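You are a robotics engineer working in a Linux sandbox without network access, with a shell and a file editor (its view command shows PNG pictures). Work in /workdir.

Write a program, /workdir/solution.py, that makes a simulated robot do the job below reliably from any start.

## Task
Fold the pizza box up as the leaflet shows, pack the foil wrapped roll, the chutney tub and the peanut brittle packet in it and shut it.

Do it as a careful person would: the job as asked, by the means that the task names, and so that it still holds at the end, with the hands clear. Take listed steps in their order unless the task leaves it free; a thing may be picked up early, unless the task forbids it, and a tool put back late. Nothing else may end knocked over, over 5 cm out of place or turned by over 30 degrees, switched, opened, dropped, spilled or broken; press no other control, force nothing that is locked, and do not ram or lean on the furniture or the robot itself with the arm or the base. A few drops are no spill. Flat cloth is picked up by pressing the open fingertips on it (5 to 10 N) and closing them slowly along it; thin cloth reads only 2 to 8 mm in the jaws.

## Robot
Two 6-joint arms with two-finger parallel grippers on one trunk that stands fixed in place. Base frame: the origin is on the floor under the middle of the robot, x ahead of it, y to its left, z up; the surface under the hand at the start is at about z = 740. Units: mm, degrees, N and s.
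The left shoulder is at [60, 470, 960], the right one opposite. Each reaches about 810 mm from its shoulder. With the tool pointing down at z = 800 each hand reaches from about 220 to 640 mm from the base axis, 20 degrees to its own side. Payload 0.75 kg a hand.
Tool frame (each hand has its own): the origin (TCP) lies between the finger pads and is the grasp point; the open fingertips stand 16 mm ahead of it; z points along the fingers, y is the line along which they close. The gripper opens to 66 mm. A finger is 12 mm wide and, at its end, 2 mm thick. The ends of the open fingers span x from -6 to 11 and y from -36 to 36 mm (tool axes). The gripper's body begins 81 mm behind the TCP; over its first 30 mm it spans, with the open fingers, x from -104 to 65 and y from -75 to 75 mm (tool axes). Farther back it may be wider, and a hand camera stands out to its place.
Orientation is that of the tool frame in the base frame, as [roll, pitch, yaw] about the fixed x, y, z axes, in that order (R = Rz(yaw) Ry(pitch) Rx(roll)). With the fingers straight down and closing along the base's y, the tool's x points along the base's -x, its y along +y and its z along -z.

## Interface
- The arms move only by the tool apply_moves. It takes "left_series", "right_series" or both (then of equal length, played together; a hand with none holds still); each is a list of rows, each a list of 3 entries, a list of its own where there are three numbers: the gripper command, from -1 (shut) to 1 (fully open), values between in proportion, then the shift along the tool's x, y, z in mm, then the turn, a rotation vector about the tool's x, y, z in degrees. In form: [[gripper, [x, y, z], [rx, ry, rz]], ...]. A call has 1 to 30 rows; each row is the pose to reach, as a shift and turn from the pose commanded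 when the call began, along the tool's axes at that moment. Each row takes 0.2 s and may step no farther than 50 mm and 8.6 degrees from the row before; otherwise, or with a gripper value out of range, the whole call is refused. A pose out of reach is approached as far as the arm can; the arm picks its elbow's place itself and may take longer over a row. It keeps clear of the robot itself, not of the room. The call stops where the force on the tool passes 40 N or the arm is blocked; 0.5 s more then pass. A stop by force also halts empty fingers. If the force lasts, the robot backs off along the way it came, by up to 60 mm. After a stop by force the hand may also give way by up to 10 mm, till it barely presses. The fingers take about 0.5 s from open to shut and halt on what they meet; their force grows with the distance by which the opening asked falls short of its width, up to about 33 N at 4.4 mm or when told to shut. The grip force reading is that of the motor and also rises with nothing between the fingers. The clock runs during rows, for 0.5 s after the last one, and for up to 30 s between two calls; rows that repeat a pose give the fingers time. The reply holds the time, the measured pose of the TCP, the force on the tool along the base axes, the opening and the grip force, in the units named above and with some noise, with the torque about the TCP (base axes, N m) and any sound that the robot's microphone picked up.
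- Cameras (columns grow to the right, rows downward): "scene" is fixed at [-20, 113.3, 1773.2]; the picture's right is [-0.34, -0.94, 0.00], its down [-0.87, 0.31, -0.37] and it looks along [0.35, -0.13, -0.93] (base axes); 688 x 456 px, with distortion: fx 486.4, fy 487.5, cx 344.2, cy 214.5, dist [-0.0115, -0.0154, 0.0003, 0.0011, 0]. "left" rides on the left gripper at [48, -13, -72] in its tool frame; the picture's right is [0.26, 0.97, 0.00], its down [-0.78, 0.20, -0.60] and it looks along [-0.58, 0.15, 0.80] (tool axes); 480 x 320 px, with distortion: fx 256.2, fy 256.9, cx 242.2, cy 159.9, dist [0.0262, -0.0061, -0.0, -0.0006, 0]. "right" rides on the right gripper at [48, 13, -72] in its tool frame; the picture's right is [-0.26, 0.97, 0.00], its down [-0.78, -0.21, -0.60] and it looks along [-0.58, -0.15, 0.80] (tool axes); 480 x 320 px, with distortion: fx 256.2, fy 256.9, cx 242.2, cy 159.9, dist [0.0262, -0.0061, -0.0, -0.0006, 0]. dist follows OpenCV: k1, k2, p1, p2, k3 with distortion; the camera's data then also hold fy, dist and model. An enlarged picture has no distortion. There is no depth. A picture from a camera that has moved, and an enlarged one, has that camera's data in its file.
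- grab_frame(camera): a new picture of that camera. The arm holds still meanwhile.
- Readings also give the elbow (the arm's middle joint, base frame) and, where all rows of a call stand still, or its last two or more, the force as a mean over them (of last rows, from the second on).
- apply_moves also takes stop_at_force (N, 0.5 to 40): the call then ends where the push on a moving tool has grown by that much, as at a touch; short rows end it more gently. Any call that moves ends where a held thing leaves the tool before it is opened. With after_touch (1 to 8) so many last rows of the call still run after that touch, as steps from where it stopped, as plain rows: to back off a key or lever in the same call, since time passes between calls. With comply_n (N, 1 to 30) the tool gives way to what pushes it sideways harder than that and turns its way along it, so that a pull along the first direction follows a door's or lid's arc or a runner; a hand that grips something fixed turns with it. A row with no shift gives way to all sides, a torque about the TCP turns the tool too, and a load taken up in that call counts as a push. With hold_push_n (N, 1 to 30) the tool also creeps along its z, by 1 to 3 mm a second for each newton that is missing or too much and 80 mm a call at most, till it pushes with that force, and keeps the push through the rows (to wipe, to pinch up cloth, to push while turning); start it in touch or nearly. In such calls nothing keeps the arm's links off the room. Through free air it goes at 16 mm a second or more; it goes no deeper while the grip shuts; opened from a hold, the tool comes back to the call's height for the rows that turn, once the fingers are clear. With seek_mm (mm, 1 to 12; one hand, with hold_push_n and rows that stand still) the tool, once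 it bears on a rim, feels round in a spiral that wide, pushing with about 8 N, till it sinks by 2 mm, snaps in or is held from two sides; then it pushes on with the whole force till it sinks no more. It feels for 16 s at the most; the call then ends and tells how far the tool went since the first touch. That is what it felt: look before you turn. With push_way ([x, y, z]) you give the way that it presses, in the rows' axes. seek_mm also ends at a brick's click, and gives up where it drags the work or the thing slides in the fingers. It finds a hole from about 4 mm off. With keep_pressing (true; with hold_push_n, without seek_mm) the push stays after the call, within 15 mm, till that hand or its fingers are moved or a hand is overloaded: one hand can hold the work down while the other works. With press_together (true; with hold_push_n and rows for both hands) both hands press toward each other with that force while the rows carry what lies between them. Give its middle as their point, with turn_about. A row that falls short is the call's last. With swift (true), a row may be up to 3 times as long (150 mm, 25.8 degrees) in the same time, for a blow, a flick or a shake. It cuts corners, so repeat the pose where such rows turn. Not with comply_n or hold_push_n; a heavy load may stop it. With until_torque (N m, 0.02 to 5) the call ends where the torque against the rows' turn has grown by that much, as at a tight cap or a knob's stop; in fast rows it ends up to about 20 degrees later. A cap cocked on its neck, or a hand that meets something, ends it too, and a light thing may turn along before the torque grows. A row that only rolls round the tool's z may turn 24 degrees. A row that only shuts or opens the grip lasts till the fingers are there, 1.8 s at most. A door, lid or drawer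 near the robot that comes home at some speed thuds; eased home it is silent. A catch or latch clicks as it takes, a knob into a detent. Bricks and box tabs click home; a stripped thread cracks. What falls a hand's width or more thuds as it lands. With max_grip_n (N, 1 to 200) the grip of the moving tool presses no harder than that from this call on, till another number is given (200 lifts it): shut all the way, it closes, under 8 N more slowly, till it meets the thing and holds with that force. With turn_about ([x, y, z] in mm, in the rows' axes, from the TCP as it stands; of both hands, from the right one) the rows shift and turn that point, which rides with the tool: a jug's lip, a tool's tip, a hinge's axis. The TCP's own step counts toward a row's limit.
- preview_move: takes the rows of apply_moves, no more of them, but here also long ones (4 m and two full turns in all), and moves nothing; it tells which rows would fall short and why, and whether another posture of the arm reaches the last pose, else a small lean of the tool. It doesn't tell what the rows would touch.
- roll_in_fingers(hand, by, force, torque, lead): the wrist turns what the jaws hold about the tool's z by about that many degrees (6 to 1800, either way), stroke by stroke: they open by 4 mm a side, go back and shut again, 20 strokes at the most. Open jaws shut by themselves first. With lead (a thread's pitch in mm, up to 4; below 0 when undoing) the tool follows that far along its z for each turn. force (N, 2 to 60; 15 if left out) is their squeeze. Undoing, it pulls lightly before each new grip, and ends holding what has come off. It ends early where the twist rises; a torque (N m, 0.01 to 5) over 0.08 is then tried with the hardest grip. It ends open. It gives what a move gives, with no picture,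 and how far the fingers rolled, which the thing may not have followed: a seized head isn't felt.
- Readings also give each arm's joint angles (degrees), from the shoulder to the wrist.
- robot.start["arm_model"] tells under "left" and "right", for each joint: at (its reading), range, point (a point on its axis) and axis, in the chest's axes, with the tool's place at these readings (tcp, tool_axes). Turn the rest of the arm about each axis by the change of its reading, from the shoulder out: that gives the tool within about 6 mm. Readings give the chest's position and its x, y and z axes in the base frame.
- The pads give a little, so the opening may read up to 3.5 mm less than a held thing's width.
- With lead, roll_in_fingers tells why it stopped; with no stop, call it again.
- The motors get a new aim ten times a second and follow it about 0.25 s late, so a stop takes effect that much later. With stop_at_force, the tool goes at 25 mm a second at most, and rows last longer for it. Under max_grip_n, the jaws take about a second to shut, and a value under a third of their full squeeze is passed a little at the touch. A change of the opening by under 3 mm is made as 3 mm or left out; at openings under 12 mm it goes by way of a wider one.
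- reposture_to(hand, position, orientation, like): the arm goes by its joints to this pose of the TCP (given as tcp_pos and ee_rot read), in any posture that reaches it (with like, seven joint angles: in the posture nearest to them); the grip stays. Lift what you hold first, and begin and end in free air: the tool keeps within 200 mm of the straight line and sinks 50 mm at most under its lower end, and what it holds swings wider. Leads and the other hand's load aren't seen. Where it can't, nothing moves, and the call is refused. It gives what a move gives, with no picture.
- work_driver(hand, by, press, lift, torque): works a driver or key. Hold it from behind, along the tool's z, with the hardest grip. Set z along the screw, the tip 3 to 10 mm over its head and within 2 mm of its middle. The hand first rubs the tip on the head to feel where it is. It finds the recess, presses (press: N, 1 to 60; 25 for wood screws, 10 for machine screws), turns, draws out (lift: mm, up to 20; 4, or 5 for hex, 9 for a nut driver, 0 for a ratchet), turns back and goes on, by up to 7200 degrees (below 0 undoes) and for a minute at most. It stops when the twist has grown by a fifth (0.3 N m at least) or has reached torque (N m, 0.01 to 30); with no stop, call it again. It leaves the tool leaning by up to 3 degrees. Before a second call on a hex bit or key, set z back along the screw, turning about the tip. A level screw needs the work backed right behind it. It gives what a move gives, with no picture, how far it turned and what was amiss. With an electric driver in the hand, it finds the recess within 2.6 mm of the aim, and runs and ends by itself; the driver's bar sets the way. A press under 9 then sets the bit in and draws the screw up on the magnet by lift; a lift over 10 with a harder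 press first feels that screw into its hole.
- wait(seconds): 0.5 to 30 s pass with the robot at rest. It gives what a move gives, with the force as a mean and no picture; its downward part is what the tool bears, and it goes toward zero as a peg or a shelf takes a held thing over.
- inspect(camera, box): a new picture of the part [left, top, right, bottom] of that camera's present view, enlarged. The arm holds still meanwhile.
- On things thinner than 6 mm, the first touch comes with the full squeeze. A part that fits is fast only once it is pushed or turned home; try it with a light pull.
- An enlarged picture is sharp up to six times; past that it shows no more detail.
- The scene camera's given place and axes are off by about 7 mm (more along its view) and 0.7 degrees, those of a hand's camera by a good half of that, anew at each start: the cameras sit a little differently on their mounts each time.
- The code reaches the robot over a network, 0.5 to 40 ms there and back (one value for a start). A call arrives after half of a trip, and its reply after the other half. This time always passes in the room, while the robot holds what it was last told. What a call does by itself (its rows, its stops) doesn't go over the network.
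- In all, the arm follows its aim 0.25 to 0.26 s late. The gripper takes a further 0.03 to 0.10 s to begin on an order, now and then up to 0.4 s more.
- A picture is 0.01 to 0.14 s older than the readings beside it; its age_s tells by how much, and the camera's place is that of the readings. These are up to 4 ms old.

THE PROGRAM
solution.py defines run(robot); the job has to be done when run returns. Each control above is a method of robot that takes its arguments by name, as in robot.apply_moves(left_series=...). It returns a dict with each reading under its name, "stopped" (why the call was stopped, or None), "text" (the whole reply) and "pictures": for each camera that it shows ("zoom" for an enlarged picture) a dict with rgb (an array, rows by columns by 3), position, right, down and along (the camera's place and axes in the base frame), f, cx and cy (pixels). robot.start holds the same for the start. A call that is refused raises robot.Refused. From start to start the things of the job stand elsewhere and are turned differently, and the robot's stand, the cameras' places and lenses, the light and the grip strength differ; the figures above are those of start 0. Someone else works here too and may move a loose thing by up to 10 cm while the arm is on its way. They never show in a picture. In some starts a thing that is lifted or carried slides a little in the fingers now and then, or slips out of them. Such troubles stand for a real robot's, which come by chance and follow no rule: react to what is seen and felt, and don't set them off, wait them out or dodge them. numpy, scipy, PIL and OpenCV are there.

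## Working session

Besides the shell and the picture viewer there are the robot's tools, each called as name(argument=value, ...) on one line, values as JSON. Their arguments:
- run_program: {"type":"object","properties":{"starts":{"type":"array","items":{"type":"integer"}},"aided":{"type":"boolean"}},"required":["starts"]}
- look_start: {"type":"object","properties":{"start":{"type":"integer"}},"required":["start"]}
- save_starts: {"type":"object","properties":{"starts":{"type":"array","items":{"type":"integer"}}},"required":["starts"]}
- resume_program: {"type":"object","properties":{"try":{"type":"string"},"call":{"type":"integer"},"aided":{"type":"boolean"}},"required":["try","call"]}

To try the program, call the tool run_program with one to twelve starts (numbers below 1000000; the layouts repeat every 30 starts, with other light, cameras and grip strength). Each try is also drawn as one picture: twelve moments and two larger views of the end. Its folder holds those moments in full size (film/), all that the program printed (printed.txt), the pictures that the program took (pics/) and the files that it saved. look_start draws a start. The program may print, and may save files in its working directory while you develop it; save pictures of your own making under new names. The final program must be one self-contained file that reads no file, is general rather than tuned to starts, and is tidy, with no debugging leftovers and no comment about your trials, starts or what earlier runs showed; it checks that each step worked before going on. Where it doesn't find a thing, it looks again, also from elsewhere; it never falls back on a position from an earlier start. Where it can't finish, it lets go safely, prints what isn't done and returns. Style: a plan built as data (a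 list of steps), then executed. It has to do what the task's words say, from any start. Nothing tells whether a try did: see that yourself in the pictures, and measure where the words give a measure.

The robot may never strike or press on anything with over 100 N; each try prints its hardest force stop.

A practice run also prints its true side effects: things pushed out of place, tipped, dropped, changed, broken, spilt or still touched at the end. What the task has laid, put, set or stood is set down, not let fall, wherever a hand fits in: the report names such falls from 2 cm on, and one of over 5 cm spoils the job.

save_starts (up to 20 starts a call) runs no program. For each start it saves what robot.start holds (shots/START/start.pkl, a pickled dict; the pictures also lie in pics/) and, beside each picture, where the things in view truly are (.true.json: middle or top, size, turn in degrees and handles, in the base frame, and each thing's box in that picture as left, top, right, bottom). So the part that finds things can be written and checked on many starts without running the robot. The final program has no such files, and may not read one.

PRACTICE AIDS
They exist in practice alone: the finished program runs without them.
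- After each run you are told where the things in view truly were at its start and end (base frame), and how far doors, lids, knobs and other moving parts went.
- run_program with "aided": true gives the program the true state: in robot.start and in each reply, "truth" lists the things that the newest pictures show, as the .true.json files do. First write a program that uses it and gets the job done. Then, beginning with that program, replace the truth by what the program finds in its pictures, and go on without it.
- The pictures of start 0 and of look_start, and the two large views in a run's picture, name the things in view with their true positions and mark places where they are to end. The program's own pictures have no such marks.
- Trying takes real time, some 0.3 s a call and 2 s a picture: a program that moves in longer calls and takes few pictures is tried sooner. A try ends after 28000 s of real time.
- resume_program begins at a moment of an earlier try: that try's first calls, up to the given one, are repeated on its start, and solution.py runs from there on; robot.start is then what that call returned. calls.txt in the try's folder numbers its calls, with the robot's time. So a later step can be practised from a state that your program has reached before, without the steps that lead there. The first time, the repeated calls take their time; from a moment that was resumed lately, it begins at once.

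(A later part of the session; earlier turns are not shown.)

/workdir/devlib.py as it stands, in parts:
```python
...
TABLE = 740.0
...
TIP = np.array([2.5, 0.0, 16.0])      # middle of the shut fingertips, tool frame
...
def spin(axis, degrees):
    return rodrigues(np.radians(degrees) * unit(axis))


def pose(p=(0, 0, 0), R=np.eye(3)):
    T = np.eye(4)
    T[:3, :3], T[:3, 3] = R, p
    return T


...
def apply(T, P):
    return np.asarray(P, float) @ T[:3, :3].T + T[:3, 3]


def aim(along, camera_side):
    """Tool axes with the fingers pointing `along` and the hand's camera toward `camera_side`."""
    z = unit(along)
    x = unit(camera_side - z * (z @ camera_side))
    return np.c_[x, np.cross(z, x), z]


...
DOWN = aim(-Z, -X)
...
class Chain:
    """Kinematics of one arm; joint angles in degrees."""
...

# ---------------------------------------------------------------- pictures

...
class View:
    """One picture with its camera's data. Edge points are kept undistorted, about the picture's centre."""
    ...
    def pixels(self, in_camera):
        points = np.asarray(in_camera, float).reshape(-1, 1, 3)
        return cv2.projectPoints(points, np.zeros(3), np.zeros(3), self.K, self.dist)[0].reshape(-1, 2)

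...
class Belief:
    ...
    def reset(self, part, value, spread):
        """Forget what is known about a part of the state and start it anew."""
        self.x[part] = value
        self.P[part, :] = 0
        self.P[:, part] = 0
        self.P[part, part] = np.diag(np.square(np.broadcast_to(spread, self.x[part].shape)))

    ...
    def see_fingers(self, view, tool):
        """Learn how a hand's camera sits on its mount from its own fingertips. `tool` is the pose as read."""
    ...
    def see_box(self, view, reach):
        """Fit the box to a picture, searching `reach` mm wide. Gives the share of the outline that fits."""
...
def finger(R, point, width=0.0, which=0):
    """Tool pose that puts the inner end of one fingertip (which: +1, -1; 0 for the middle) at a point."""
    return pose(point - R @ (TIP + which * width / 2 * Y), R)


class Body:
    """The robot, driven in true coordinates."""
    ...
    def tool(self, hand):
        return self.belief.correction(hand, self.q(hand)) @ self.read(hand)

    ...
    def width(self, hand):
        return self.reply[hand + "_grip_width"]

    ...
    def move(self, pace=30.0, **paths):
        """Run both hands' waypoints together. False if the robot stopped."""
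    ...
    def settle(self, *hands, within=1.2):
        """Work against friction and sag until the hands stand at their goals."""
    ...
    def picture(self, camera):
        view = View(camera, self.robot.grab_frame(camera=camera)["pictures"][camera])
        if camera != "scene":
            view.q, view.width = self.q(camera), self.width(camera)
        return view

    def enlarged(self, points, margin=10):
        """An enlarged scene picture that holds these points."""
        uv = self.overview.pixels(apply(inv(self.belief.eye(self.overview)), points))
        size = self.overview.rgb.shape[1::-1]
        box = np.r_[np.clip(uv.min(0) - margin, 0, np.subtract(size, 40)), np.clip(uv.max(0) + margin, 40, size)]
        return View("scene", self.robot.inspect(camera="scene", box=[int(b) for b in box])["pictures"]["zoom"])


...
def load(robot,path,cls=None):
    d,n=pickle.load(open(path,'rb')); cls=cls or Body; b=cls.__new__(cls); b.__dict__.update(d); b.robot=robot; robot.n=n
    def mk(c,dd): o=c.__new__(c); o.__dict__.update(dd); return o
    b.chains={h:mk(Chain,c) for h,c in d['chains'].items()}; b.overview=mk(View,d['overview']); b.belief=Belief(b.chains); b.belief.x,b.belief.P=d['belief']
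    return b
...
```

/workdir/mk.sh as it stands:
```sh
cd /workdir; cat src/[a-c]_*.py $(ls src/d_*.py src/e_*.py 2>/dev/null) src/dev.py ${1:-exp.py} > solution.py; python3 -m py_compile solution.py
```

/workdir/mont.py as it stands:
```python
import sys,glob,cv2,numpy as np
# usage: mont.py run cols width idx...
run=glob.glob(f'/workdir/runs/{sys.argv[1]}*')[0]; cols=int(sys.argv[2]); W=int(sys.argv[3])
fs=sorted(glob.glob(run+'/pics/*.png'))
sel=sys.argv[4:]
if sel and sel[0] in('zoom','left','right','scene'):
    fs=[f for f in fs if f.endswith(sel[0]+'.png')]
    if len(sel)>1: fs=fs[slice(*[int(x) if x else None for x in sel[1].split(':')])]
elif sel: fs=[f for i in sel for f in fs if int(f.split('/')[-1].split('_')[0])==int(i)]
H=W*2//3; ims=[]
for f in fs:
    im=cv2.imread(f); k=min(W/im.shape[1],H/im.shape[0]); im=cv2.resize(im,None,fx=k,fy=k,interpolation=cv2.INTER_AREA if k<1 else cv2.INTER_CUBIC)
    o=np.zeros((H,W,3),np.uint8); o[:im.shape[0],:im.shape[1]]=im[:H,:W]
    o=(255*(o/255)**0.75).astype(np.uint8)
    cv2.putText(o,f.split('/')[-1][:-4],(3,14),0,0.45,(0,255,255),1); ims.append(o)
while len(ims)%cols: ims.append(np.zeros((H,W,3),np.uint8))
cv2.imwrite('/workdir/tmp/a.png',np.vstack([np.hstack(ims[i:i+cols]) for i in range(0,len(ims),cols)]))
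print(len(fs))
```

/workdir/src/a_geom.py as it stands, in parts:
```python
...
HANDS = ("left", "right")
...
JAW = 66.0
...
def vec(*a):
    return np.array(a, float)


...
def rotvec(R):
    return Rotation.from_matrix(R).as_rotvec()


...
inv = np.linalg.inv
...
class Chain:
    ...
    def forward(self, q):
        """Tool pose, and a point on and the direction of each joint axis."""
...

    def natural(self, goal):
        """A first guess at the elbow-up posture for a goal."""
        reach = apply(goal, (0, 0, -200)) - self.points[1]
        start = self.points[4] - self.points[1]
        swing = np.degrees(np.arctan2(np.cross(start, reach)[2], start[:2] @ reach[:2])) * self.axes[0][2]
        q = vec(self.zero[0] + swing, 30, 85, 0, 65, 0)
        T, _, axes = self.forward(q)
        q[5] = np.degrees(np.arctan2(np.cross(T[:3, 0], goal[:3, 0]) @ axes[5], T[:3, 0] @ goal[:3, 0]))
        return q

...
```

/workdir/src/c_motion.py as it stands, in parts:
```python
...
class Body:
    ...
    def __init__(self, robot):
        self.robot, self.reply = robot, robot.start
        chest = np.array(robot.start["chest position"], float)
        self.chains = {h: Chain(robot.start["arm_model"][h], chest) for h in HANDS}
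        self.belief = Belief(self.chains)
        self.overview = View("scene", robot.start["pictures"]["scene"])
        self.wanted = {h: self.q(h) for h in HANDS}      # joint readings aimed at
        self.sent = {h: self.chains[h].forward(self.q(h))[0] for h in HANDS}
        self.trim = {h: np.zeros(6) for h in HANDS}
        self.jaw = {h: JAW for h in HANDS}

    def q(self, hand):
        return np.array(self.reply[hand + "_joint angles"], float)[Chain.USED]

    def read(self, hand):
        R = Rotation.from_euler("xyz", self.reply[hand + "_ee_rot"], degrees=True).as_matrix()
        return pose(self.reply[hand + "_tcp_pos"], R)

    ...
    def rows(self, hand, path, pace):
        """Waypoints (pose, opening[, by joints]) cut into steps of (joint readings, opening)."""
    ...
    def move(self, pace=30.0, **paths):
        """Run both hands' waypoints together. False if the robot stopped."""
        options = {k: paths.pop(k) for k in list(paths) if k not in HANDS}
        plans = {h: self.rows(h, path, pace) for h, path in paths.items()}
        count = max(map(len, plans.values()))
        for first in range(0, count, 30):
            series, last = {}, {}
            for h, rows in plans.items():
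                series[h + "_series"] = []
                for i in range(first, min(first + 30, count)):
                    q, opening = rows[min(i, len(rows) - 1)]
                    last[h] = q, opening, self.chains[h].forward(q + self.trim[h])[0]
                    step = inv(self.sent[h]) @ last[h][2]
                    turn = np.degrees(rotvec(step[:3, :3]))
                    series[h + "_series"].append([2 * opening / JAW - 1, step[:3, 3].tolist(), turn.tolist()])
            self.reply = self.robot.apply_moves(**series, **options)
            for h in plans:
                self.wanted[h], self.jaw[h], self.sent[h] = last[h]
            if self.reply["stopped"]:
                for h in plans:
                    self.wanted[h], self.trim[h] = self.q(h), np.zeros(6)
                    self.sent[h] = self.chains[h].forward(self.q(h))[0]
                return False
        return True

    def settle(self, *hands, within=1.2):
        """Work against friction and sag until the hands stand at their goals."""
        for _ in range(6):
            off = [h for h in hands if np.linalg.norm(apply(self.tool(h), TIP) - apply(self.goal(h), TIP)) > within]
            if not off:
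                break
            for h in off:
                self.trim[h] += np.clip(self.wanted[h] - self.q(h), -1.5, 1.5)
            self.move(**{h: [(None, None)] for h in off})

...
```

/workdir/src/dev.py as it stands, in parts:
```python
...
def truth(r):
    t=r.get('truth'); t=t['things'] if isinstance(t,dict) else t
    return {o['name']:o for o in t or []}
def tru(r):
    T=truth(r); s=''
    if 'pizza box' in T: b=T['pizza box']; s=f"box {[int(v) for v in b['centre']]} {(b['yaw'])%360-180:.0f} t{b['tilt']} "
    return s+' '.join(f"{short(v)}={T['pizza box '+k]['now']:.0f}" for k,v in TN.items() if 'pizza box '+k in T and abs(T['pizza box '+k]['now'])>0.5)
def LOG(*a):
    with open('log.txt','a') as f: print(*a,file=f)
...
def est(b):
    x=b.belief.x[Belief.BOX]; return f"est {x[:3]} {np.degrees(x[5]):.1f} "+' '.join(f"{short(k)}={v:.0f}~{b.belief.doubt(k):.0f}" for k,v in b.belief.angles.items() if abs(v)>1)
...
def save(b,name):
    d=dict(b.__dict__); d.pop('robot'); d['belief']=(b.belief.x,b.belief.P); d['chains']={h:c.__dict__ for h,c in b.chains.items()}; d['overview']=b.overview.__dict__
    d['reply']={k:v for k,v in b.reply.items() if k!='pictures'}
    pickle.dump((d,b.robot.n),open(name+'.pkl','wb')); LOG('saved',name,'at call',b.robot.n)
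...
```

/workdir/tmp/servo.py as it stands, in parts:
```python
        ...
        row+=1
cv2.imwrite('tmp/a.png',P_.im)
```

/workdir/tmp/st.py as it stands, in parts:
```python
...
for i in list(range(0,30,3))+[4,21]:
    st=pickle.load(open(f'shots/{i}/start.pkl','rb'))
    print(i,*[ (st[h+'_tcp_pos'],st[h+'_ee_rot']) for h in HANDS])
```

```bash
cd /workdir && python3 - <<'E'
s=open('src/a_geom.py').read()
s=s.replace('''    def natural(self, goal):''','''    def lag(self, q):
        """Degrees by which each joint sags under the arm's weight, and by which friction holds it back."""
        T, points, axes = self.forward(q)
        masses = [(0.8, points[1:3].mean(0)), (0.5, points[2:4].mean(0)), (0.4, points[3:5].mean(0)),
                  (0.67, points[4] + 100 * T[:3, 2])]
        torque = np.array([sum(0.0098 * m * np.cross(c - points[j], -Z) @ axes[j] for m, c in masses[max(j - 1, 0):])
                           for j in range(5)] + [0])
        friction = vec(0.13, 0.12, 0.19, 0.19, 0.18, 0.15) + vec(0, 0.095, 0.07, 0, 0, 0) * np.abs(torque)
        return vec(0, 0.15, 0.1, 0.57, 0.33, 0) * torque, friction

    def natural(self, goal):''')
open('src/a_geom.py','w').write(s)
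s=open('src/c_motion.py').read()
s=s.replace('''        self.wanted = {h: self.q(h) for h in HANDS}      # joint readings aimed at
        self.sent = {h: self.chains[h].forward(self.q(h))[0] for h in HANDS}
        self.trim = {h: np.zeros(6) for h in HANDS}
        self.jaw = {h: JAW for h in HANDS}
''','''        self.wanted, self.way, self.trim, self.sent = {}, {}, {}, {}
        self.jaw = {h: JAW for h in HANDS}
        for h in HANDS:
            self.take_stock(h)

    def take_stock(self, hand):
        """Go on from where the arm stands."""
        self.wanted[hand], self.way[hand], self.trim[hand] = self.q(hand), np.zeros(6), np.zeros(6)
        self.sent[hand] = self.command(hand, self.q(hand))

    def command(self, hand, q):
        """The pose to ask for so that the joints come to q in spite of weight and friction."""
        self.way[hand] = np.clip(self.way[hand] + (q - self.wanted[hand]) / 0.15, -1, 1)
        self.wanted[hand] = q
        sag, friction = self.chains[hand].lag(q)
        return self.chains[hand].forward(q - sag + friction * self.way[hand] + self.trim[hand])[0]
''')
s=s.replace('''                    q, opening = rows[min(i, len(rows) - 1)]
                    last[h] = q, opening, self.chains[h].forward(q + self.trim[h])[0]
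                    step = inv(self.sent[h]) @ last[h][2]
                    turn = np.degrees(rotvec(step[:3, :3]))
                    series[h + "_series"].append([2 * opening / JAW - 1, step[:3, 3].tolist(), turn.tolist()])
            self.reply = self.robot.apply_moves(**series, **options)
            for h in plans:
                self.wanted[h], self.jaw[h], self.sent[h] = last[h]
            if self.reply["stopped"]:
                for h in plans:
                    self.wanted[h], self.trim[h] = self.q(h), np.zeros(6)
                    self.sent[h] = self.chains[h].forward(self.q(h))[0]
                return False''','''                    q, self.jaw[h] = rows[min(i, len(rows) - 1)]
                    last[h] = self.command(h, q)
                    step = inv(self.sent[h]) @ last[h]
                    turn = np.degrees(rotvec(step[:3, :3]))
                    series[h + "_series"].append([2 * self.jaw[h] / JAW - 1, step[:3, 3].tolist(), turn.tolist()])
            self.reply = self.robot.apply_moves(**series, **options)
            self.sent.update(last)
            if self.reply["stopped"]:
                for h in plans:
                    self.take_stock(h)
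                return False''')
s=s.replace('''                self.trim[h] += np.clip(self.wanted[h] - self.q(h), -1.5, 1.5)
''','''                miss = np.clip(self.wanted[h] - self.q(h), -1.5, 1.5)
                self.trim[h] += 0.8 * miss
                self.way[h] = np.where(np.abs(miss) > 0.15, np.sign(miss), self.way[h])
''')
open('src/c_motion.py','w').write(s)
E
cat runs/008_start28/calls.txt | head -30; ls runs/008_start28 runs/010_start28; cat runs/008_start28/log.txt
```

```text
1 3.8 s apply_moves
2 3.8 s inspect
3 7.5 s apply_moves
4 7.5 s grab_frame
5 9.5 s apply_moves
6 9.6 s grab_frame
7 13.2 s apply_moves
8 13.2 s grab_frame
9 18.5 s apply_moves
10 18.5 s grab_frame
11 20.9 s apply_moves
12 25.7 s apply_moves
13 25.7 s grab_frame
14 27.8 s apply_moves
15 27.8 s grab_frame
16 31.4 s apply_moves
17 31.5 s grab_frame
18 36.7 s apply_moves
19 36.8 s grab_frame
20 39.3 s apply_moves
21 39.3 s preview_move
runs/008_start28:
cal.pkl
calls.pkl
calls.txt
film
film.png
log.txt
o004.png
o006.png
o008.png
o010.png
o013.png
o015.png
o017.png
o019.png
pics
printed.txt
solution.py

runs/010_start28:
calls.pkl
calls.txt
down.pkl
film
film.png
log.txt
o031.png
o032.png
o042.png
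pics
printed.txt
solution.py
scene 0.9895596913300045 est [366.8 -91.  740. ] 3.9 
left 0.99 0.92 [ 0.   0.4  0.4 -2.3  0.5  2.5] [-0.8 -0.  -4.6] est [368.6 -91.2 740. ] 3.7 
left 0.97 0.83 [-0.   0.4  0.3 -2.3  0.5  2.3] [-0.9  0.2 -4.8] est [368.7 -91.3 740. ] 3.6 
left 0.64 0.89 [ 0.1  0.4  0.4 -2.3  0.5  2.5] [-0.8 -0.1 -4.9] est [367.7 -92.2 740. ] 3.7 
left 0.69 0.79 [ 0.2  0.3  0.4 -2.2  0.5  2.6] [-0.9 -0.1 -4.9] est [366.8 -92.5 740. ] 3.7 
right 0.97 0.96 [ 0.6  0.3 -0.3 -0.9 -0.9  0.9] [ 1.4 -0.2 -6.1] est [366.  -93.8 740. ] 3.7 
right 0.94 0.63 [ 0.8  0.3 -0.4 -1.2 -0.8  1.3] [ 1.3 -0.3 -6.1] est [366.2 -93.7 740. ] 3.7 
right 0.57 0.96 [ 0.8  0.3 -0.4 -1.2 -0.8  1.4] [ 1.4 -0.4 -6.2] est [366.6 -93.8 740. ] 3.8 
right 0.69 0.57 [ 0.9  0.2 -0.2 -1.2 -0.8  1.5] [ 1.5 -0.5 -6. ] est [365.9 -94.  740. ] 3.7 
saved cal at call 20
TEXT 21 ['every row is in reach']
```

```bash
cd /workdir && sed -n '/^def main/,$p' runs/008_start28/solution.py
```

```text
def main(robot):
    b=Body(robot); bel=b.belief
    T=truth(robot.start)['pizza box']
    bel.reset(bel.BOX,[*T['centre'][:2],TABLE,0,0,np.radians(T['yaw']%360-180)],[10,10,.2,.001,.001,.05])
    b.move(left=[(pose([350,400,1050],DOWN),None)],right=[(pose([400,-600,1050],DOWN),None)])
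    v=b.enlarged(apply(bel.box,[[x,y,0] for x in (-135,135) for y in (-345,195)])); LOG('scene',bel.see_box(v,25),est(b))
    for h,s in (('left',1),('right',-1)):
        for p,R in (([330,20*s,920],spin(Z,-60*s)@DOWN),([330,20*s,850],spin(X,-25*s)@spin(Z,-90*s)@DOWN),([310,0,830],spin(Y,-10)@DOWN),([400,20*s,830],spin(X,-20*s)@spin(Z,-150*s)@DOWN)):
            b.move(**{h:[(pose(p,R),None),(None,None)]}); v=b.picture(h)
            LOG(h,'%.2f %.2f'%(bel.see_fingers(v,b.read(h)),bel.see_box(v,30)),bel.x[bel.JOINTS[h]],bel.x[bel.MOUNT[h]][:3],est(b))
            cv2.imwrite(f'o{robot.n:03d}.png',overlay(bel,v))
        b.move(**{h:[(pose([350,250*s,950],spin(Z,-90*s)@DOWN),None)]})
    save(b,'cal')
    print(os.getcwd(),os.path.exists('/workdir/runs'),os.listdir('.')[:3])
    print(robot.preview_move(right_series=[[1,[0,0,-10],[0,0,0]]])['text'][:300])
```

```bash
cd /workdir && cat >> src/dev.py <<'E'
def cal(b):
    robot=b.robot; bel=b.belief
    T=truth(robot.start)['pizza box']
    bel.reset(bel.BOX,[*T['centre'][:2],TABLE,0,0,np.radians(T['yaw']%360-180)],[10,10,.2,.001,.001,.05])
    b.move(left=[(pose([350,400,1050],DOWN),None)],right=[(pose([400,-600,1050],DOWN),None)])
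    v=b.enlarged(apply(bel.box,[[x,y,0] for x in (-135,135) for y in (-345,195)])); LOG('scene',bel.see_box(v,25),est(b))
    for h,s in (('left',1),('right',-1)):
        for p,R in (([330,20*s,920],spin(Z,-60*s)@DOWN),([330,20*s,850],spin(X,-25*s)@spin(Z,-90*s)@DOWN),([310,0,830],spin(Y,-10)@DOWN),([400,20*s,830],spin(X,-20*s)@spin(Z,-150*s)@DOWN)):
            b.move(**{h:[(pose(p,R),None),(None,None)]}); v=b.picture(h)
            LOG(h,'%.2f %.2f'%(bel.see_fingers(v,b.read(h)),bel.see_box(v,30)),b.tool(h)[:3,3]-p,b.wanted[h]-b.q(h),est(b))
        b.move(**{h:[(pose([350,250*s,950],spin(Z,-90*s)@DOWN),None)]})
def tips(b,h,tag=''):
    B=inv(b.belief.box); T=B@b.tool(h); w=b.width(h)
    LOG(b.robot.n,tag,h[0],'+',apply(T,TIP+w/2*Y),'-',apply(T,TIP-w/2*Y),'F',B[:3,:3]@b.reply[h+'_contact_force'],'w',w,b.reply[h+'_grip_force'],'|',tru(b.reply))
E
cat > exp.py <<'E'
def main(robot):
    b=Body(robot); cal(b); bel=b.belief
    b.picture('scene'); save(b,'cal')
    B=bel.box; R0=aim(-Z,-Y)
    def P(phi,z,w,x=77): return B@finger(spin(-Y,phi)@R0,vec(x,0,z),w,1)
    b.move(right=[(P(-2,60,60),60,True),(P(-2,12,60),60)]); tips(b,'right','above')
    b.settle('right'); tips(b,'right','settled')
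    b.move(right=[(P(-2,0,60),60)],pace=6); tips(b,'right','touch')
    b.move(right=[(P(-2,-10,60),60)],pace=6); tips(b,'right','press')
    save(b,'press')
    b.move(right=[(P(-2,-10,55),55)],pace=6); tips(b,'right','55')
    b.move(right=[(P(-2,-10,55),0)],max_grip_n=6); tips(b,'right','shut')
    for phi in (2,6,10,15,20,25,30,40):
        b.move(right=[(P(phi,-10,55),0)],pace=6); tips(b,'right',phi)
    b.picture('right'); b.picture('scene')
    b.move(right=[(P(40,-10,66),66)]); tips(b,'right','open')
    b.move(right=[(P(40,60,66,60),66)]); tips(b,'right','off')
    robot.wait(seconds=3); b.picture('scene');  tips(b,'right','wait')
E
sh mk.sh
```

```text
(no output)
```

run_program(starts=[28], aided=true)

```text
start 28: the program ran to its end; ended at 69 s after 40 calls; force stops 0; side effects: none; picture: runs/012_start28/film.png
truly, at the start (base frame, mm): pizza box middle [367.0, -97.0, 741.0], turned -177.0 degrees; foil wrapped roll middle [512.0, 101.0, 752.0], turned -179.0 degrees; pizza box inside top [367.0, -99.0, 743.0], turned -177.0 degrees; chutney tub middle [312.0, 158.0, 752.0], turned 116.0 degrees; peanut brittle packet middle [435.0, 197.0, 749.0], turned -162.0 degrees; pizza box right side middle [260.0, -103.0, 741.0], turned to -0.0 degrees (shut 90.0, open 0.0); pizza box back wall middle [374.0, -209.0, 741.0], turned to -0.0 degrees (shut 90.0, open 0.0); pizza box right back ear middle [267.0, -215.0, 741.0], turned to 0.0 degrees (shut 90.0, open 0.0); pizza box front wall middle [361.0, 15.0, 741.0], turned to -0.0 degrees (shut 90.0, open 0.0); pizza box left side middle [474.0, -91.0, 741.0], turned to -0.0 degrees (shut 90.0, open 0.0); pizza box right front ear middle [254.0, 9.0, 741.0], turned to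 -0.0 degrees (shut 90.0, open 0.0); pizza box wall top middle [359.0, 44.0, 741.0], turned to -0.0 degrees (shut 90.0, open 0.0); pizza box left back ear middle [480.0, -202.0, 741.0], turned to 0.0 degrees (shut 90.0, open 0.0); pizza box inner wall middle [357.0, 73.0, 741.0], turned to -0.0 degrees (shut 90.0, open 0.0); pizza box lid middle [380.0, -316.0, 741.0], turned to 0.0 degrees (shut 90.0, open 0.0); pizza box left front ear middle [467.0, 22.0, 741.0], turned to -0.0 degrees (shut 90.0, open 0.0)
truly, at the end (base frame, mm): pizza box middle [371.0, -93.0, 741.0], turned -176.0 degrees; foil wrapped roll middle [513.0, 101.0, 752.0], turned -179.0 degrees; pizza box inside top [371.0, -95.0, 743.0], turned -176.0 degrees; chutney tub middle [312.0, 158.0, 752.0], turned 116.0 degrees; peanut brittle packet middle [435.0, 197.0, 749.0], turned -162.0 degrees; pizza box left side middle [478.0, -86.0, 742.0], turned to 0.3 degrees (shut 90.0, open 0.0); pizza box left back ear middle [486.0, -197.0, 742.0], turned to 0.4 degrees (shut 90.0, open 0.0); pizza box left front ear middle [470.0, 27.0, 742.0], turned to 0.0 degrees (shut 90.0, open 0.0); pizza box back wall middle [379.0, -205.0, 741.0], turned to -0.0 degrees (shut 90.0, open 0.0); pizza box front wall middle [363.0, 19.0, 742.0], turned to 0.2 degrees (shut 90.0, open 0.0); pizza box wall top middle [361.0, 47.0, 742.0], turned to -0.0 degrees (shut 90.0, open 0.0); pizza box right side middle [264.0, -101.0, 741.0], turned to -0.0 degrees (shut 90.0, open 0.0); pizza box inner wall middle [359.0, 76.0, 742.0], turned to -0.0 degrees (shut 90.0, open 0.0); pizza box right back ear middle [272.0, -212.0, 742.0], turned to 0.0 degrees (shut 90.0, open 0.0); pizza box right front ear middle [256.0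, 11.0, 742.0], turned to 0.0 degrees (shut 90.0, open 0.0); pizza box left lid wing middle [483.0, -308.0, 742.0], turned to 0.0 degrees (shut 90.0, open 0.0)
truly, parts that move: pizza box right side turns from 90 (shut) to 0 (open) degrees: -0 at the start, -0 to -0 on the way, -0 at the end; pizza box back wall turns from 90 (shut) to 0 (open) degrees: -0 at the start, -0 to 0.1 on the way, -0 at the end; pizza box right back ear turns from 90 (shut) to 0 (open) degrees: 0 at the start, 0 to 0 on the way, 0 at the end; pizza box front wall turns from 90 (shut) to 0 (open) degrees: -0 at the start, -0 to 0.3 on the way, 0.2 at the end; pizza box left side turns from 90 (shut) to 0 (open) degrees: -0 at the start, -0 to 5.2 on the way, 0.3 at the end; pizza box right front ear turns from 90 (shut) to 0 (open) degrees: -0 at the start, -0 to -0 on the way, 0 at the end; pizza box wall top turns from 90 (shut) to 0 (open) degrees: -0 at the start, -0 to -0 on the way, -0 at the end; pizza box left back ear turns from 90 (shut) to 0 (open) degrees: 0 at the start, 0 to 0.4 on the way, 0.4 at the end
```

```bash
cd /workdir && cat runs/012_start28/log.txt; python3 mont.py 012_start28 2 700 | tail -1; ls runs/012_start28/pics | tail
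```

```text
scene 0.9895596913300045 est [366.8 -91.  740. ] 3.9 
left 0.99 0.92 [ 5.3  8.4 -5. ] [ 0.  -0.   0.3  0.3 -0.4 -0.1] est [368.8 -91.5 740. ] 3.7 
left 0.95 0.78 [ 2.4 -0.7  1.6] [ 0.  -0.1  0.5  0.6 -0.2 -0.5] est [368.4 -92.  740. ] 3.6 
left 1.00 0.92 [ 1.1  0.6 -1.4] [ 0.1 -0.5  0.5  0.2 -0.4  0.2] est [367.8 -92.4 740. ] 3.6 
left 0.71 0.84 [-0.5  1.1 -2.7] [ 0.1 -0.2 -0.3 -0.1  0.3  0.1] est [366.8 -92.9 740. ] 3.6 
right 0.97 0.95 [-3.7  6.3 -4.5] [-0.4  0.  -0.7 -0.2  0.6 -0.3] est [366.2 -94.1 740. ] 3.6 
right 0.97 0.64 [-1.3 -0.6 -3.4] [ 0.  -0.2 -0.3 -0.1  0.2  0.2] est [366.3 -94.1 740. ] 3.6 
right 0.50 0.94 [-1.7  0.9 -2. ] [-0.2 -0.1 -0.2  0.1  0.3 -0.2] est [366.9 -93.9 740. ] 3.7 
right 0.69 0.67 [-1.5  0.4 -2.3] [-0.1 -0.3 -0.  -0.3  0.2  0.1] est [366.4 -94.1 740. ] 3.6 
saved cal at call 21
22 above r + [76.6  0.3 11.4] - [136.6   0.3   9.1] F [3.1 2.  4. ] w 60.1 0.1 | box [367, -97, 741] 3 t0 
22 settled r + [76.6  0.3 11.4] - [136.6   0.3   9.1] F [3.1 2.  4. ] w 60.1 0.1 | box [367, -97, 741] 3 t0 
23 touch r + [75.9 -0.1  1.4] - [136.2  -0.   -1. ] F [-7.7 -5.7  8.5] w 60.3 0.5 | box [367, -97, 741] 3 t0 
24 press r + [77.   0.5  1.1] - [137.8   0.9  -1.2] F [-15.4 -12.8  20.2] w 60.9 2.5 | box [368, -96, 741] 3 t0 
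saved press at call 24
25 55 r + [79.8  2.3  1.4] - [136.1   2.6  -0.1] F [13.4 11.5  3.5] w 56.3 4.2 | box [370, -94, 741] 3 t0 fs=1
26 shut r + [79.9  2.5  1.5] - [136.2   2.7   0. ] F [9.6 7.1 3. ] w 56.3 4.6 | box [370, -94, 741] 3 t0 fs=1
27 2 r + [80.   2.2  1.5] - [136.1   2.5   3.9] F [14.  10.9  4. ] w 56.1 3.9 | box [370, -94, 741] 3 t0 fs=5
28 6 r + [84.2  3.9  1.5] - [129.5   4.    6.9] F [4.4 3.6 2.8] w 45.6 0.6 | box [374, -93, 741] 3 t0 
29 10 r + [90.2  4.5  1.7] - [120.8   4.7   7.4] F [11.1 10.3  2.2] w 31.1 0.4 | box [379, -91, 741] 3 t0 
30 15 r + [100.6   4.7   2.5] - [105.4   4.7   3.9] F [ 9.9  9.  -2.7] w 5.0 0.1 | box [386, -90, 741] 3 t0 
31 20 r + [103.6   3.2   1.6] - [103.6   3.2   1.6] F [11.6 11.3 -3.1] w 0.0 13.3 | box [386, -90, 741] 3 t0 
32 25 r + [102.3   2.1   1.5] - [102.3   2.1   1.5] F [10.2 11.5 -6.1] w 0.0 13.0 | box [386, -90, 742] 3 t0 
33 30 r + [100.2   1.1   2.3] - [100.2   1.1   2.3] F [10.7 11.  -7.3] w 0.0 13.1 | box [384, -91, 742] 3 t0 
34 40 r + [97.8  0.8  4.6] - [97.8  0.8  4.6] F [ 7.7  9.8 -7.9] w 0.0 12.7 | box [383, -91, 741] 3 t0 
37 open r + [85.5  0.3  3.2] - [134.6  -0.3  45.9] F [-4.2 -8.4  3.3] w 65.1 0.2 | box [373, -93, 741] 4 t0 
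38 off r + [60.9  0.9 56.4] - [111.    1.1  98.6] F [ 7.6  9.7 -7.7] w 65.5 0.0 | box [371, -93, 741] 4 t0 
40 wait r + [60.9  0.9 56.4] - [111.    1.1  98.6] F [ 7.6  9.7 -7.7] w 65.5 0.0 | box [371, -93, 741] 4 t0 
16
025_right.json
025_right.png
027_scene.json
027_scene.png
044_right.json
044_right.png
045_scene.json
045_scene.png
050_scene.json
050_scene.png
```

```bash
cd /workdir && cat > exp.py <<'E'
def main(robot):
    b=load(robot,'/workdir/runs/012_start28/press.pkl'); bel=b.belief
    B=bel.box; R0=aim(-Z,-Y)
    def P(phi,z,w,x=77): return B@finger(spin(-Y,phi)@R0,vec(x,0,z),w,1)
    b.move(right=[(P(-2,-18,60),60)],pace=6); tips(b,'right','press')
    b.move(right=[(P(-2,-18,55),55)],pace=6); tips(b,'right','55')
    b.move(right=[(P(-2,-18,55),0)],max_grip_n=14); tips(b,'right','shut')
    for phi in (0,2,4,6,8,10,15,20,25,30,40):
        b.move(right=[(P(phi,-18,55),0)],pace=6); tips(b,'right',phi)
        if b.width('right')<45: break
    b.picture('right'); b.picture('scene')
    b.move(right=[(P(phi,-10,66),66)]); tips(b,'right','open')
    b.move(right=[(P(phi,60,66,60),66)]); tips(b,'right','off')
    robot.wait(seconds=3); b.picture('scene');  tips(b,'right','wait')
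E
sh mk.sh
```

```text
(no output)
```

resume_program(try="012_start28", call=24, aided=true)

```text
start 28: the program ran to its end; ended at 60 s after 10 calls; force stops 0; side effects: none; picture: runs/013_start28/film.png
truly, at the start (base frame, mm): pizza box middle [367.0, -97.0, 741.0], turned -177.0 degrees; foil wrapped roll middle [512.0, 101.0, 752.0], turned -179.0 degrees; pizza box inside top [367.0, -99.0, 743.0], turned -177.0 degrees; chutney tub middle [312.0, 158.0, 752.0], turned 116.0 degrees; peanut brittle packet middle [435.0, 197.0, 749.0], turned -162.0 degrees; pizza box right side middle [260.0, -103.0, 741.0], turned to -0.0 degrees (shut 90.0, open 0.0); pizza box back wall middle [374.0, -209.0, 741.0], turned to -0.0 degrees (shut 90.0, open 0.0); pizza box right back ear middle [267.0, -215.0, 741.0], turned to 0.0 degrees (shut 90.0, open 0.0); pizza box front wall middle [361.0, 15.0, 741.0], turned to -0.0 degrees (shut 90.0, open 0.0); pizza box left side middle [474.0, -91.0, 741.0], turned to -0.0 degrees (shut 90.0, open 0.0); pizza box right front ear middle [254.0, 9.0, 741.0], turned to -0.0 degrees (shut 90.0, open 0.0); pizza box wall top middle [359.0, 44.0, 741.0], turned to -0.0 degrees (shut 90.0, open 0.0); pizza box left back ear middle [480.0, -202.0, 741.0], turned to 0.0 degrees (shut 90.0, open 0.0); pizza box inner wall middle [357.0, 73.0, 741.0], turned to -0.0 degrees (shut 90.0, open 0.0); pizza box lid middle [380.0, -316.0, 741.0], turned to 0.0 degrees (shut 90.0, open 0.0); pizza box left front ear middle [467.0, 22.0, 741.0], turned to -0.0 degrees (shut 90.0, open 0.0)
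truly, at the end (base frame, mm): pizza box middle [343.0, -99.0, 741.0], turned -175.0 degrees; foil wrapped roll middle [512.0, 101.0, 752.0], turned -179.0 degrees; pizza box inside top [344.0, -101.0, 743.0], turned -175.0 degrees; chutney tub middle [312.0, 158.0, 752.0], turned 116.0 degrees; peanut brittle packet middle [435.0, 197.0, 749.0], turned -162.0 degrees; pizza box left side middle [450.0, -90.0, 741.0], turned to -0.0 degrees (shut 90.0, open 0.0); pizza box left front ear middle [441.0, 22.0, 742.0], turned to 0.2 degrees (shut 90.0, open 0.0); pizza box front wall middle [334.0, 13.0, 742.0], turned to 0.0 degrees (shut 90.0, open 0.0); pizza box back wall middle [353.0, -211.0, 741.0], turned to -0.0 degrees (shut 90.0, open 0.0); pizza box wall top middle [332.0, 42.0, 742.0], turned to 0.0 degrees (shut 90.0, open 0.0); pizza box inner wall middle [330.0, 70.0, 742.0], turned to 0.1 degrees (shut 90.0, open 0.0); pizza box right side middle [237.0, -108.0, 742.0], turned to 0.0 degrees (shut 90.0, open 0.0); pizza box left lid wing middle [458.0, -313.0, 742.0], turned to 0.1 degrees (shut 90.0, open 0.0); pizza box right front ear middle [228.0, 5.0, 742.0], turned to 0.0 degrees (shut 90.0, open 0.0); pizza box lid middle [361.0, -317.0, 741.0], turned to 0.0 degrees (shut 90.0, open 0.0); pizza box right back ear middle [246.0, -219.0, 742.0], turned to 0.1 degrees (shut 90.0, open 0.0)
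truly, parts that move: pizza box right side turns from 90 (shut) to 0 (open) degrees: -0 at the start, -0 to -0 on the way, 0 at the end; pizza box back wall turns from 90 (shut) to 0 (open) degrees: -0 at the start, -0 to 0.1 on the way, -0 at the end; pizza box right back ear turns from 90 (shut) to 0 (open) degrees: 0 at the start, 0 to 0.1 on the way, 0.1 at the end; pizza box front wall turns from 90 (shut) to 0 (open) degrees: -0 at the start, -0 to 0.2 on the way, 0 at the end; pizza box left side turns from 90 (shut) to 0 (open) degrees: -0 at the start, -0 to 0.5 on the way, -0 at the end; pizza box right front ear turns from 90 (shut) to 0 (open) degrees: -0 at the start, -0 to -0 on the way, 0 at the end; pizza box wall top turns from 90 (shut) to 0 (open) degrees: -0 at the start, -0.1 to -0 on the way, 0 at the end; pizza box left back ear turns from 90 (shut) to 0 (open) degrees: 0 at the start, 0 to 0.4 on the way, 0.4 at the end
```

```bash
cd /workdir && cat runs/013_start28/log.txt
```

```text
25 press r + [82.6  5.2  1.3] - [143.5   5.7   0.2] F [-9.5 -8.1 22.9] w 60.9 3.8 | box [373, -92, 741] 4 t0 
26 55 r + [84.   5.8  1.7] - [140.3   5.5   1.3] F [17.1 11.5  6.7] w 56.3 4.6 | box [375, -91, 741] 3 t0 
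27 shut r + [111.9   4.5   1.6] - [111.9   4.5   1.6] F [4.9 3.2 7.8] w 0.0 25.9 | box [369, -92, 741] 4 t0 
28 0 r + [111.9   4.4   1.5] - [111.9   4.4   1.5] F [13.4  9.6  7. ] w 0.0 25.8 | box [369, -92, 741] 4 t0 
31 open r + [83.1  1.4  1.5] - [148.4   1.1   2.9] F [-12.3 -10.2   9. ] w 65.3 0.0 | box [345, -98, 741] 5 t0 
32 off r + [60.4  1.1 58.3] - [125.9   1.4  58.5] F [16.1 12.1 -4.7] w 65.5 0.1 | box [343, -99, 741] 5 t0 
34 wait r + [60.4  1.1 58.3] - [125.9   1.4  58.5] F [16.1 12.1 -4.7] w 65.5 0.1 | box [343, -99, 741] 5 t0 
```

```bash
cd /workdir && cat > exp.py <<'E'
def main(robot):
    b=load(robot,'/workdir/runs/012_start28/press.pkl'); bel=b.belief
    B=bel.box; R0=aim(-Z,-Y)
    def P(phi,z,w,x=77): return B@finger(spin(-Y,phi)@R0,vec(x,0,z),w,1)
    b.move(right=[(P(-4.5,-14,55,74),55)],pace=6); tips(b,'right','55')
    b.move(right=[(P(-4.5,-14,55,74),0)],max_grip_n=10); tips(b,'right','shut')
    for phi in (-2,0,2,4,6,8,10,15,20,25,30,40):
        b.move(right=[(P(phi,-14,55,74),0)],pace=6); tips(b,'right',phi)
        if b.width('right')<40: break
    b.picture('right'); b.picture('scene')
    b.move(right=[(P(phi,-5,66),66)]); tips(b,'right','open')
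    b.move(right=[(P(phi,60,66,60),66)]); tips(b,'right','off')
    robot.wait(seconds=3); b.picture('scene');  tips(b,'right','wait')
E
sh mk.sh
```

```text
(no output)
```

resume_program(try="012_start28", call=24, aided=true)

```text
start 28: the program ran to its end; ended at 72 s after 20 calls; force stops 0; side effects: none; picture: runs/014_start28/film.png
truly, at the start (base frame, mm): pizza box middle [367.0, -97.0, 741.0], turned -177.0 degrees; foil wrapped roll middle [512.0, 101.0, 752.0], turned -179.0 degrees; pizza box inside top [367.0, -99.0, 743.0], turned -177.0 degrees; chutney tub middle [312.0, 158.0, 752.0], turned 116.0 degrees; peanut brittle packet middle [435.0, 197.0, 749.0], turned -162.0 degrees; pizza box right side middle [260.0, -103.0, 741.0], turned to -0.0 degrees (shut 90.0, open 0.0); pizza box back wall middle [374.0, -209.0, 741.0], turned to -0.0 degrees (shut 90.0, open 0.0); pizza box right back ear middle [267.0, -215.0, 741.0], turned to 0.0 degrees (shut 90.0, open 0.0); pizza box front wall middle [361.0, 15.0, 741.0], turned to -0.0 degrees (shut 90.0, open 0.0); pizza box left side middle [474.0, -91.0, 741.0], turned to -0.0 degrees (shut 90.0, open 0.0); pizza box right front ear middle [254.0, 9.0, 741.0], turned to -0.0 degrees (shut 90.0, open 0.0); pizza box wall top middle [359.0, 44.0, 741.0], turned to -0.0 degrees (shut 90.0, open 0.0); pizza box left back ear middle [480.0, -202.0, 741.0], turned to 0.0 degrees (shut 90.0, open 0.0); pizza box inner wall middle [357.0, 73.0, 741.0], turned to -0.0 degrees (shut 90.0, open 0.0); pizza box lid middle [380.0, -316.0, 741.0], turned to 0.0 degrees (shut 90.0, open 0.0); pizza box left front ear middle [467.0, 22.0, 741.0], turned to -0.0 degrees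 (shut 90.0, open 0.0)
truly, at the end (base frame, mm): pizza box middle [365.0, -96.0, 741.0], turned -176.0 degrees; foil wrapped roll middle [512.0, 101.0, 752.0], turned -179.0 degrees; pizza box inside top [365.0, -98.0, 743.0], turned -176.0 degrees; chutney tub middle [312.0, 158.0, 752.0], turned 116.0 degrees; peanut brittle packet middle [435.0, 197.0, 749.0], turned -162.0 degrees; pizza box left side middle [471.0, -89.0, 749.0], turned to 17.0 degrees (shut 90.0, open 0.0); pizza box left front ear middle [463.0, 23.0, 749.0], turned to 0.0 degrees (shut 90.0, open 0.0); pizza box left back ear middle [478.0, -201.0, 749.0], turned to 0.1 degrees (shut 90.0, open 0.0); pizza box front wall middle [358.0, 16.0, 742.0], turned to 0.2 degrees (shut 90.0, open 0.0); pizza box back wall middle [372.0, -208.0, 741.0], turned to -0.0 degrees (shut 90.0, open 0.0); pizza box wall top middle [356.0, 45.0, 742.0], turned to -0.0 degrees (shut 90.0, open 0.0); pizza box right side middle [258.0, -103.0, 742.0], turned to 0.0 degrees (shut 90.0, open 0.0); pizza box inner wall middle [354.0, 73.0, 742.0], turned to -0.0 degrees (shut 90.0, open 0.0); pizza box right front ear middle [251.0, 9.0, 742.0], turned to 0.0 degrees (shut 90.0, open 0.0); pizza box right back ear middle [266.0, -215.0, 742.0], turned to 0.0 degrees (shut 90.0, open 0.0); pizza box left lid wing middle [476.0, -312.0, 742.0], turned to 0.0 degrees (shut 90.0, open 0.0)
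truly, parts that move: pizza box right side turns from 90 (shut) to 0 (open) degrees: -0 at the start, -0 to -0 on the way, 0 at the end; pizza box back wall turns from 90 (shut) to 0 (open) degrees: -0 at the start, -0 to 0.1 on the way, -0 at the end; pizza box right back ear turns from 90 (shut) to 0 (open) degrees: 0 at the start, 0 to 0 on the way, 0 at the end; pizza box front wall turns from 90 (shut) to 0 (open) degrees: -0 at the start, -0 to 0.2 on the way, 0.2 at the end; pizza box left side turns from 90 (shut) to 0 (open) degrees: -0 at the start, -0 to 43.9 on the way, 17 at the end; pizza box right front ear turns from 90 (shut) to 0 (open) degrees: -0 at the start, -0 to -0 on the way, 0 at the end; pizza box wall top turns from 90 (shut) to 0 (open) degrees: -0 at the start, -0 to -0 on the way, -0 at the end; pizza box left back ear turns from 90 (shut) to 0 (open) degrees: 0 at the start, 0 to 0.1 on the way, 0.1 at the end
```

```bash
cd /workdir && cat runs/014_start28/log.txt
```

```text
25 55 r + [81.7  3.   1.6] - [136.4   2.6  -1.4] F [-12.1  -9.8  16.7] w 54.8 0.2 | box [370, -94, 741] 3 t0 
26 shut r + [87.9  2.8  1.2] - [136.2   2.5  -1.5] F [ 2.5  1.  16.2] w 48.3 9.2 | box [370, -94, 741] 3 t0 
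27 -2 r + [87.7  3.   1.3] - [136.    2.6   0.9] F [16.  12.1  5.5] w 48.3 9.2 | box [370, -94, 741] 3 t0 fs=3
28 0 r + [87.3  2.7  1.6] - [135.6   2.4   2.9] F [15.1 10.7  5.4] w 48.3 9.8 | box [370, -95, 741] 3 t0 fs=5
29 2 r + [86.9  2.6  1.7] - [135.1   2.2   4.8] F [16.4 10.8  3.6] w 48.3 9.0 | box [370, -95, 741] 3 t0 fs=7
30 4 r + [86.9  2.7  1.6] - [135.    2.2   6.2] F [13.7  9.9  5. ] w 48.3 9.2 | box [370, -95, 741] 3 t0 fs=9
31 6 r + [86.9  2.8  1.8] - [134.8   2.4   8.1] F [13.9  9.9  4.7] w 48.3 8.9 | box [370, -95, 741] 3 t0 fs=11
32 8 r + [86.9  2.6  1.7] - [134.5   2.1   9.6] F [13.8 10.   5.4] w 48.3 8.8 | box [370, -95, 741] 3 t0 fs=13
33 10 r + [86.9  2.6  2. ] - [134.2   2.2  11.6] F [13.3  9.8  4.7] w 48.3 9.4 | box [370, -95, 741] 3 t0 fs=14
34 15 r + [86.7  2.8  1.9] - [133.1   2.4  15.4] F [10.8  8.7  6.3] w 48.3 9.0 | box [370, -95, 741] 3 t0 fs=19
35 20 r + [86.7  2.6  2.1] - [131.7   2.1  19.6] F [11.1  8.6  6.6] w 48.3 9.1 | box [370, -95, 741] 3 t0 fs=24
36 25 r + [87.4  2.5  2.7] - [130.    2.   23.8] F [8.7 7.1 6.1] w 47.5 9.2 | box [370, -95, 741] 3 t0 fs=29
37 30 r + [87.3  2.6  2.6] - [127.9   2.1  27.2] F [7.6 6.3 6.2] w 47.5 9.2 | box [370, -95, 741] 3 t0 fs=34
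38 40 r + [87.4  2.7  3.9] - [122.5   1.9  34.6] F [5.3 2.4 5.6] w 46.6 9.7 | box [370, -95, 741] 3 t0 fs=44
41 open r + [82.5  3.   3. ] - [131.6   2.4  45.7] F [ 0.5 -0.   0.3] w 65.1 0.0 | box [366, -96, 741] 4 t0 fs=17
42 off r + [57.7  1.3 56.4] - [108.    1.5  98.7] F [ 8.  10.3 -6.6] w 65.7 0.0 | box [365, -96, 741] 4 t0 fs=17
44 wait r + [57.7  1.3 56.4] - [108.    1.5  98.7] F [ 8.  10.3 -6.6] w 65.7 0.0 | box [365, -96, 741] 4 t0 fs=17
```

```bash
cd /workdir
ls tmp pics | head -60; python3 - <<'E'
import json,numpy as np
for i in range(30):
    t=json.load(open(f'/workdir/shots/{i}/pics/000_scene.true.json')); t=t['things'] if isinstance(t,dict) else t
    d={o['name']:o for o in t}
    f=lambda n:(tuple(int(v) for v in d[n]['centre'][:2])+(int(d[n]['yaw']%180 if n!='pizza box' else d[n]['yaw']%360-180),)) if n in d else None
    print(i,*[f(n) for n in ('pizza box','foil wrapped roll','chutney tub','peanut brittle packet')])
E
```

```text
pics:

tmp:
a.png
b.png
err1.py
fing.py
fing2.py
fit1.py
geo.py
m0.png
m1.png
m2.png
rect.py
rect2.py
servo.py
servo2.py
st.py
top.py
0 (356, -111, 3) (491, 125, 137) (352, 148, 148) (301, 288, 51)
1 (364, -181, -3) (472, 162, 92) (500, 32, 178) (233, 72, 2)
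2 (301, -276, -7) (419, 8, 62) (257, 2, 94) (300, 86, 60)
3 (326, -250, 3) (435, -7, 173) (355, 228, 129) (533, 137, 122)
4 (395, -26, 22) (476, 176, 156) (561, 263, 76) (408, 331, 56)
5 (360, -133, 23) (238, 164, 86) (522, 68, 86) (430, 229, 172)
6 (445, -153, -9) (532, 95, 56) (352, 74, 133) (390, 207, 130)
7 (381, -192, -30) (437, 108, 105) (355, 216, 121) (298, 75, 148)
8 (357, -74, 8) (578, 120, 4) (468, 161, 139) (299, 203, 96)
9 (277, -153, 9) (505, 9, 167) (289, 113, 10) (394, 191, 43)
10 (451, -312, -5) (543, 10, 109) (329, -65, 83) (321, 198, 91)
11 (383, -116, -4) (588, 205, 161) (416, 208, 79) (579, 107, 173)
12 (351, -114, -11) (561, 100, 114) (433, 130, 48) (314, 213, 140)
13 (279, -183, 26) (420, 125, 95) (400, 248, 36) (286, 116, 43)
14 (409, -250, 30) (494, 48, 6) (293, -22, 48) (476, 177, 108)
15 (326, -214, -4) (442, 170, 109) (386, 30, 173) (248, 192, 154)
16 (300, -158, -11) (477, 59, 18) (277, 141, 76) (492, 228, 106)
17 (390, -135, -27) (609, 164, 8) (403, 207, 60) (313, 93, 144)
18 (249, -238, -10) (535, 38, 145) (449, -65, 168) (262, 76, 89)
19 (368, -287, -10) (445, 5, 178) (433, 195, 159) (304, 11, 145)
20 (410, -189, -10) (364, 114, 118) (270, 116, 156) (470, 147, 8)
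21 (455, -211, -30) (615, 104, 117) (504, 83, 119) (387, 126, 60)
22 (350, -183, 10) (442, 111, 55) (325, 107, 16) (276, 205, 153)
23 (290, -130, 5) (568, 60, 110) (457, 94, 110) (312, 272, 1)
24 (281, -78, -29) (471, 251, 51) (356, 196, 119) (355, 297, 132)
25 (417, -176, -21) (504, 83, 129) (408, 104, 1) (313, 142, 40)
26 (329, -214, 20) (396, 201, 162) (408, 110, 10) (278, 49, 65)
27 (355, -112, -25) (389, 128, 9) (283, 153, 100) (356, 308, 151)
28 (367, -97, 3) (512, 101, 1) (312, 158, 116) (435, 197, 18)
29 (294, -30, 31) (474, 162, 126) None (353, 382, 36)
```

```bash
cd /workdir && cat src/[a-c]_*.py src/dev.py > devlib.py && cat > tmp/top2.py <<'E'
import sys; sys.path.insert(0,'/workdir')
from devlib import *
S=4.0; ys=np.arange(550,-750,-S); xs=np.arange(850,130,-S); ims=[]
G=np.array([[x,y,TABLE] for x in xs for y in ys])
for i in range(30):
    st=pickle.load(open(f'shots/{i}/start.pkl','rb')); v=View('scene',st['pictures']['scene'])
    uv=v.pixels(apply(inv(v.given),G)).reshape(len(xs),len(ys),2).astype(np.float32)
    im=cv2.remap(v.rgb[...,::-1].copy(),uv[...,0],uv[...,1],cv2.INTER_LINEAR)
    for x in (200,500,600): cv2.line(im,(0,int((850-x)/S)),(len(ys),int((850-x)/S)),(0,255,255) if x==500 else (0,120,255))
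    for y in (-400,0,400): cv2.line(im,(int((550-y)/S),0),(int((550-y)/S),8),(0,255,255))
    cv2.putText(im,str(i),(3,22),0,.5,(0,0,255),2); ims.append(im)
cv2.imwrite('tmp/a.png',np.vstack([np.hstack(ims[r*5:r*5+5]) for r in range(6)]))
E
python3 tmp/top2.py
```

```text
(no output)
```

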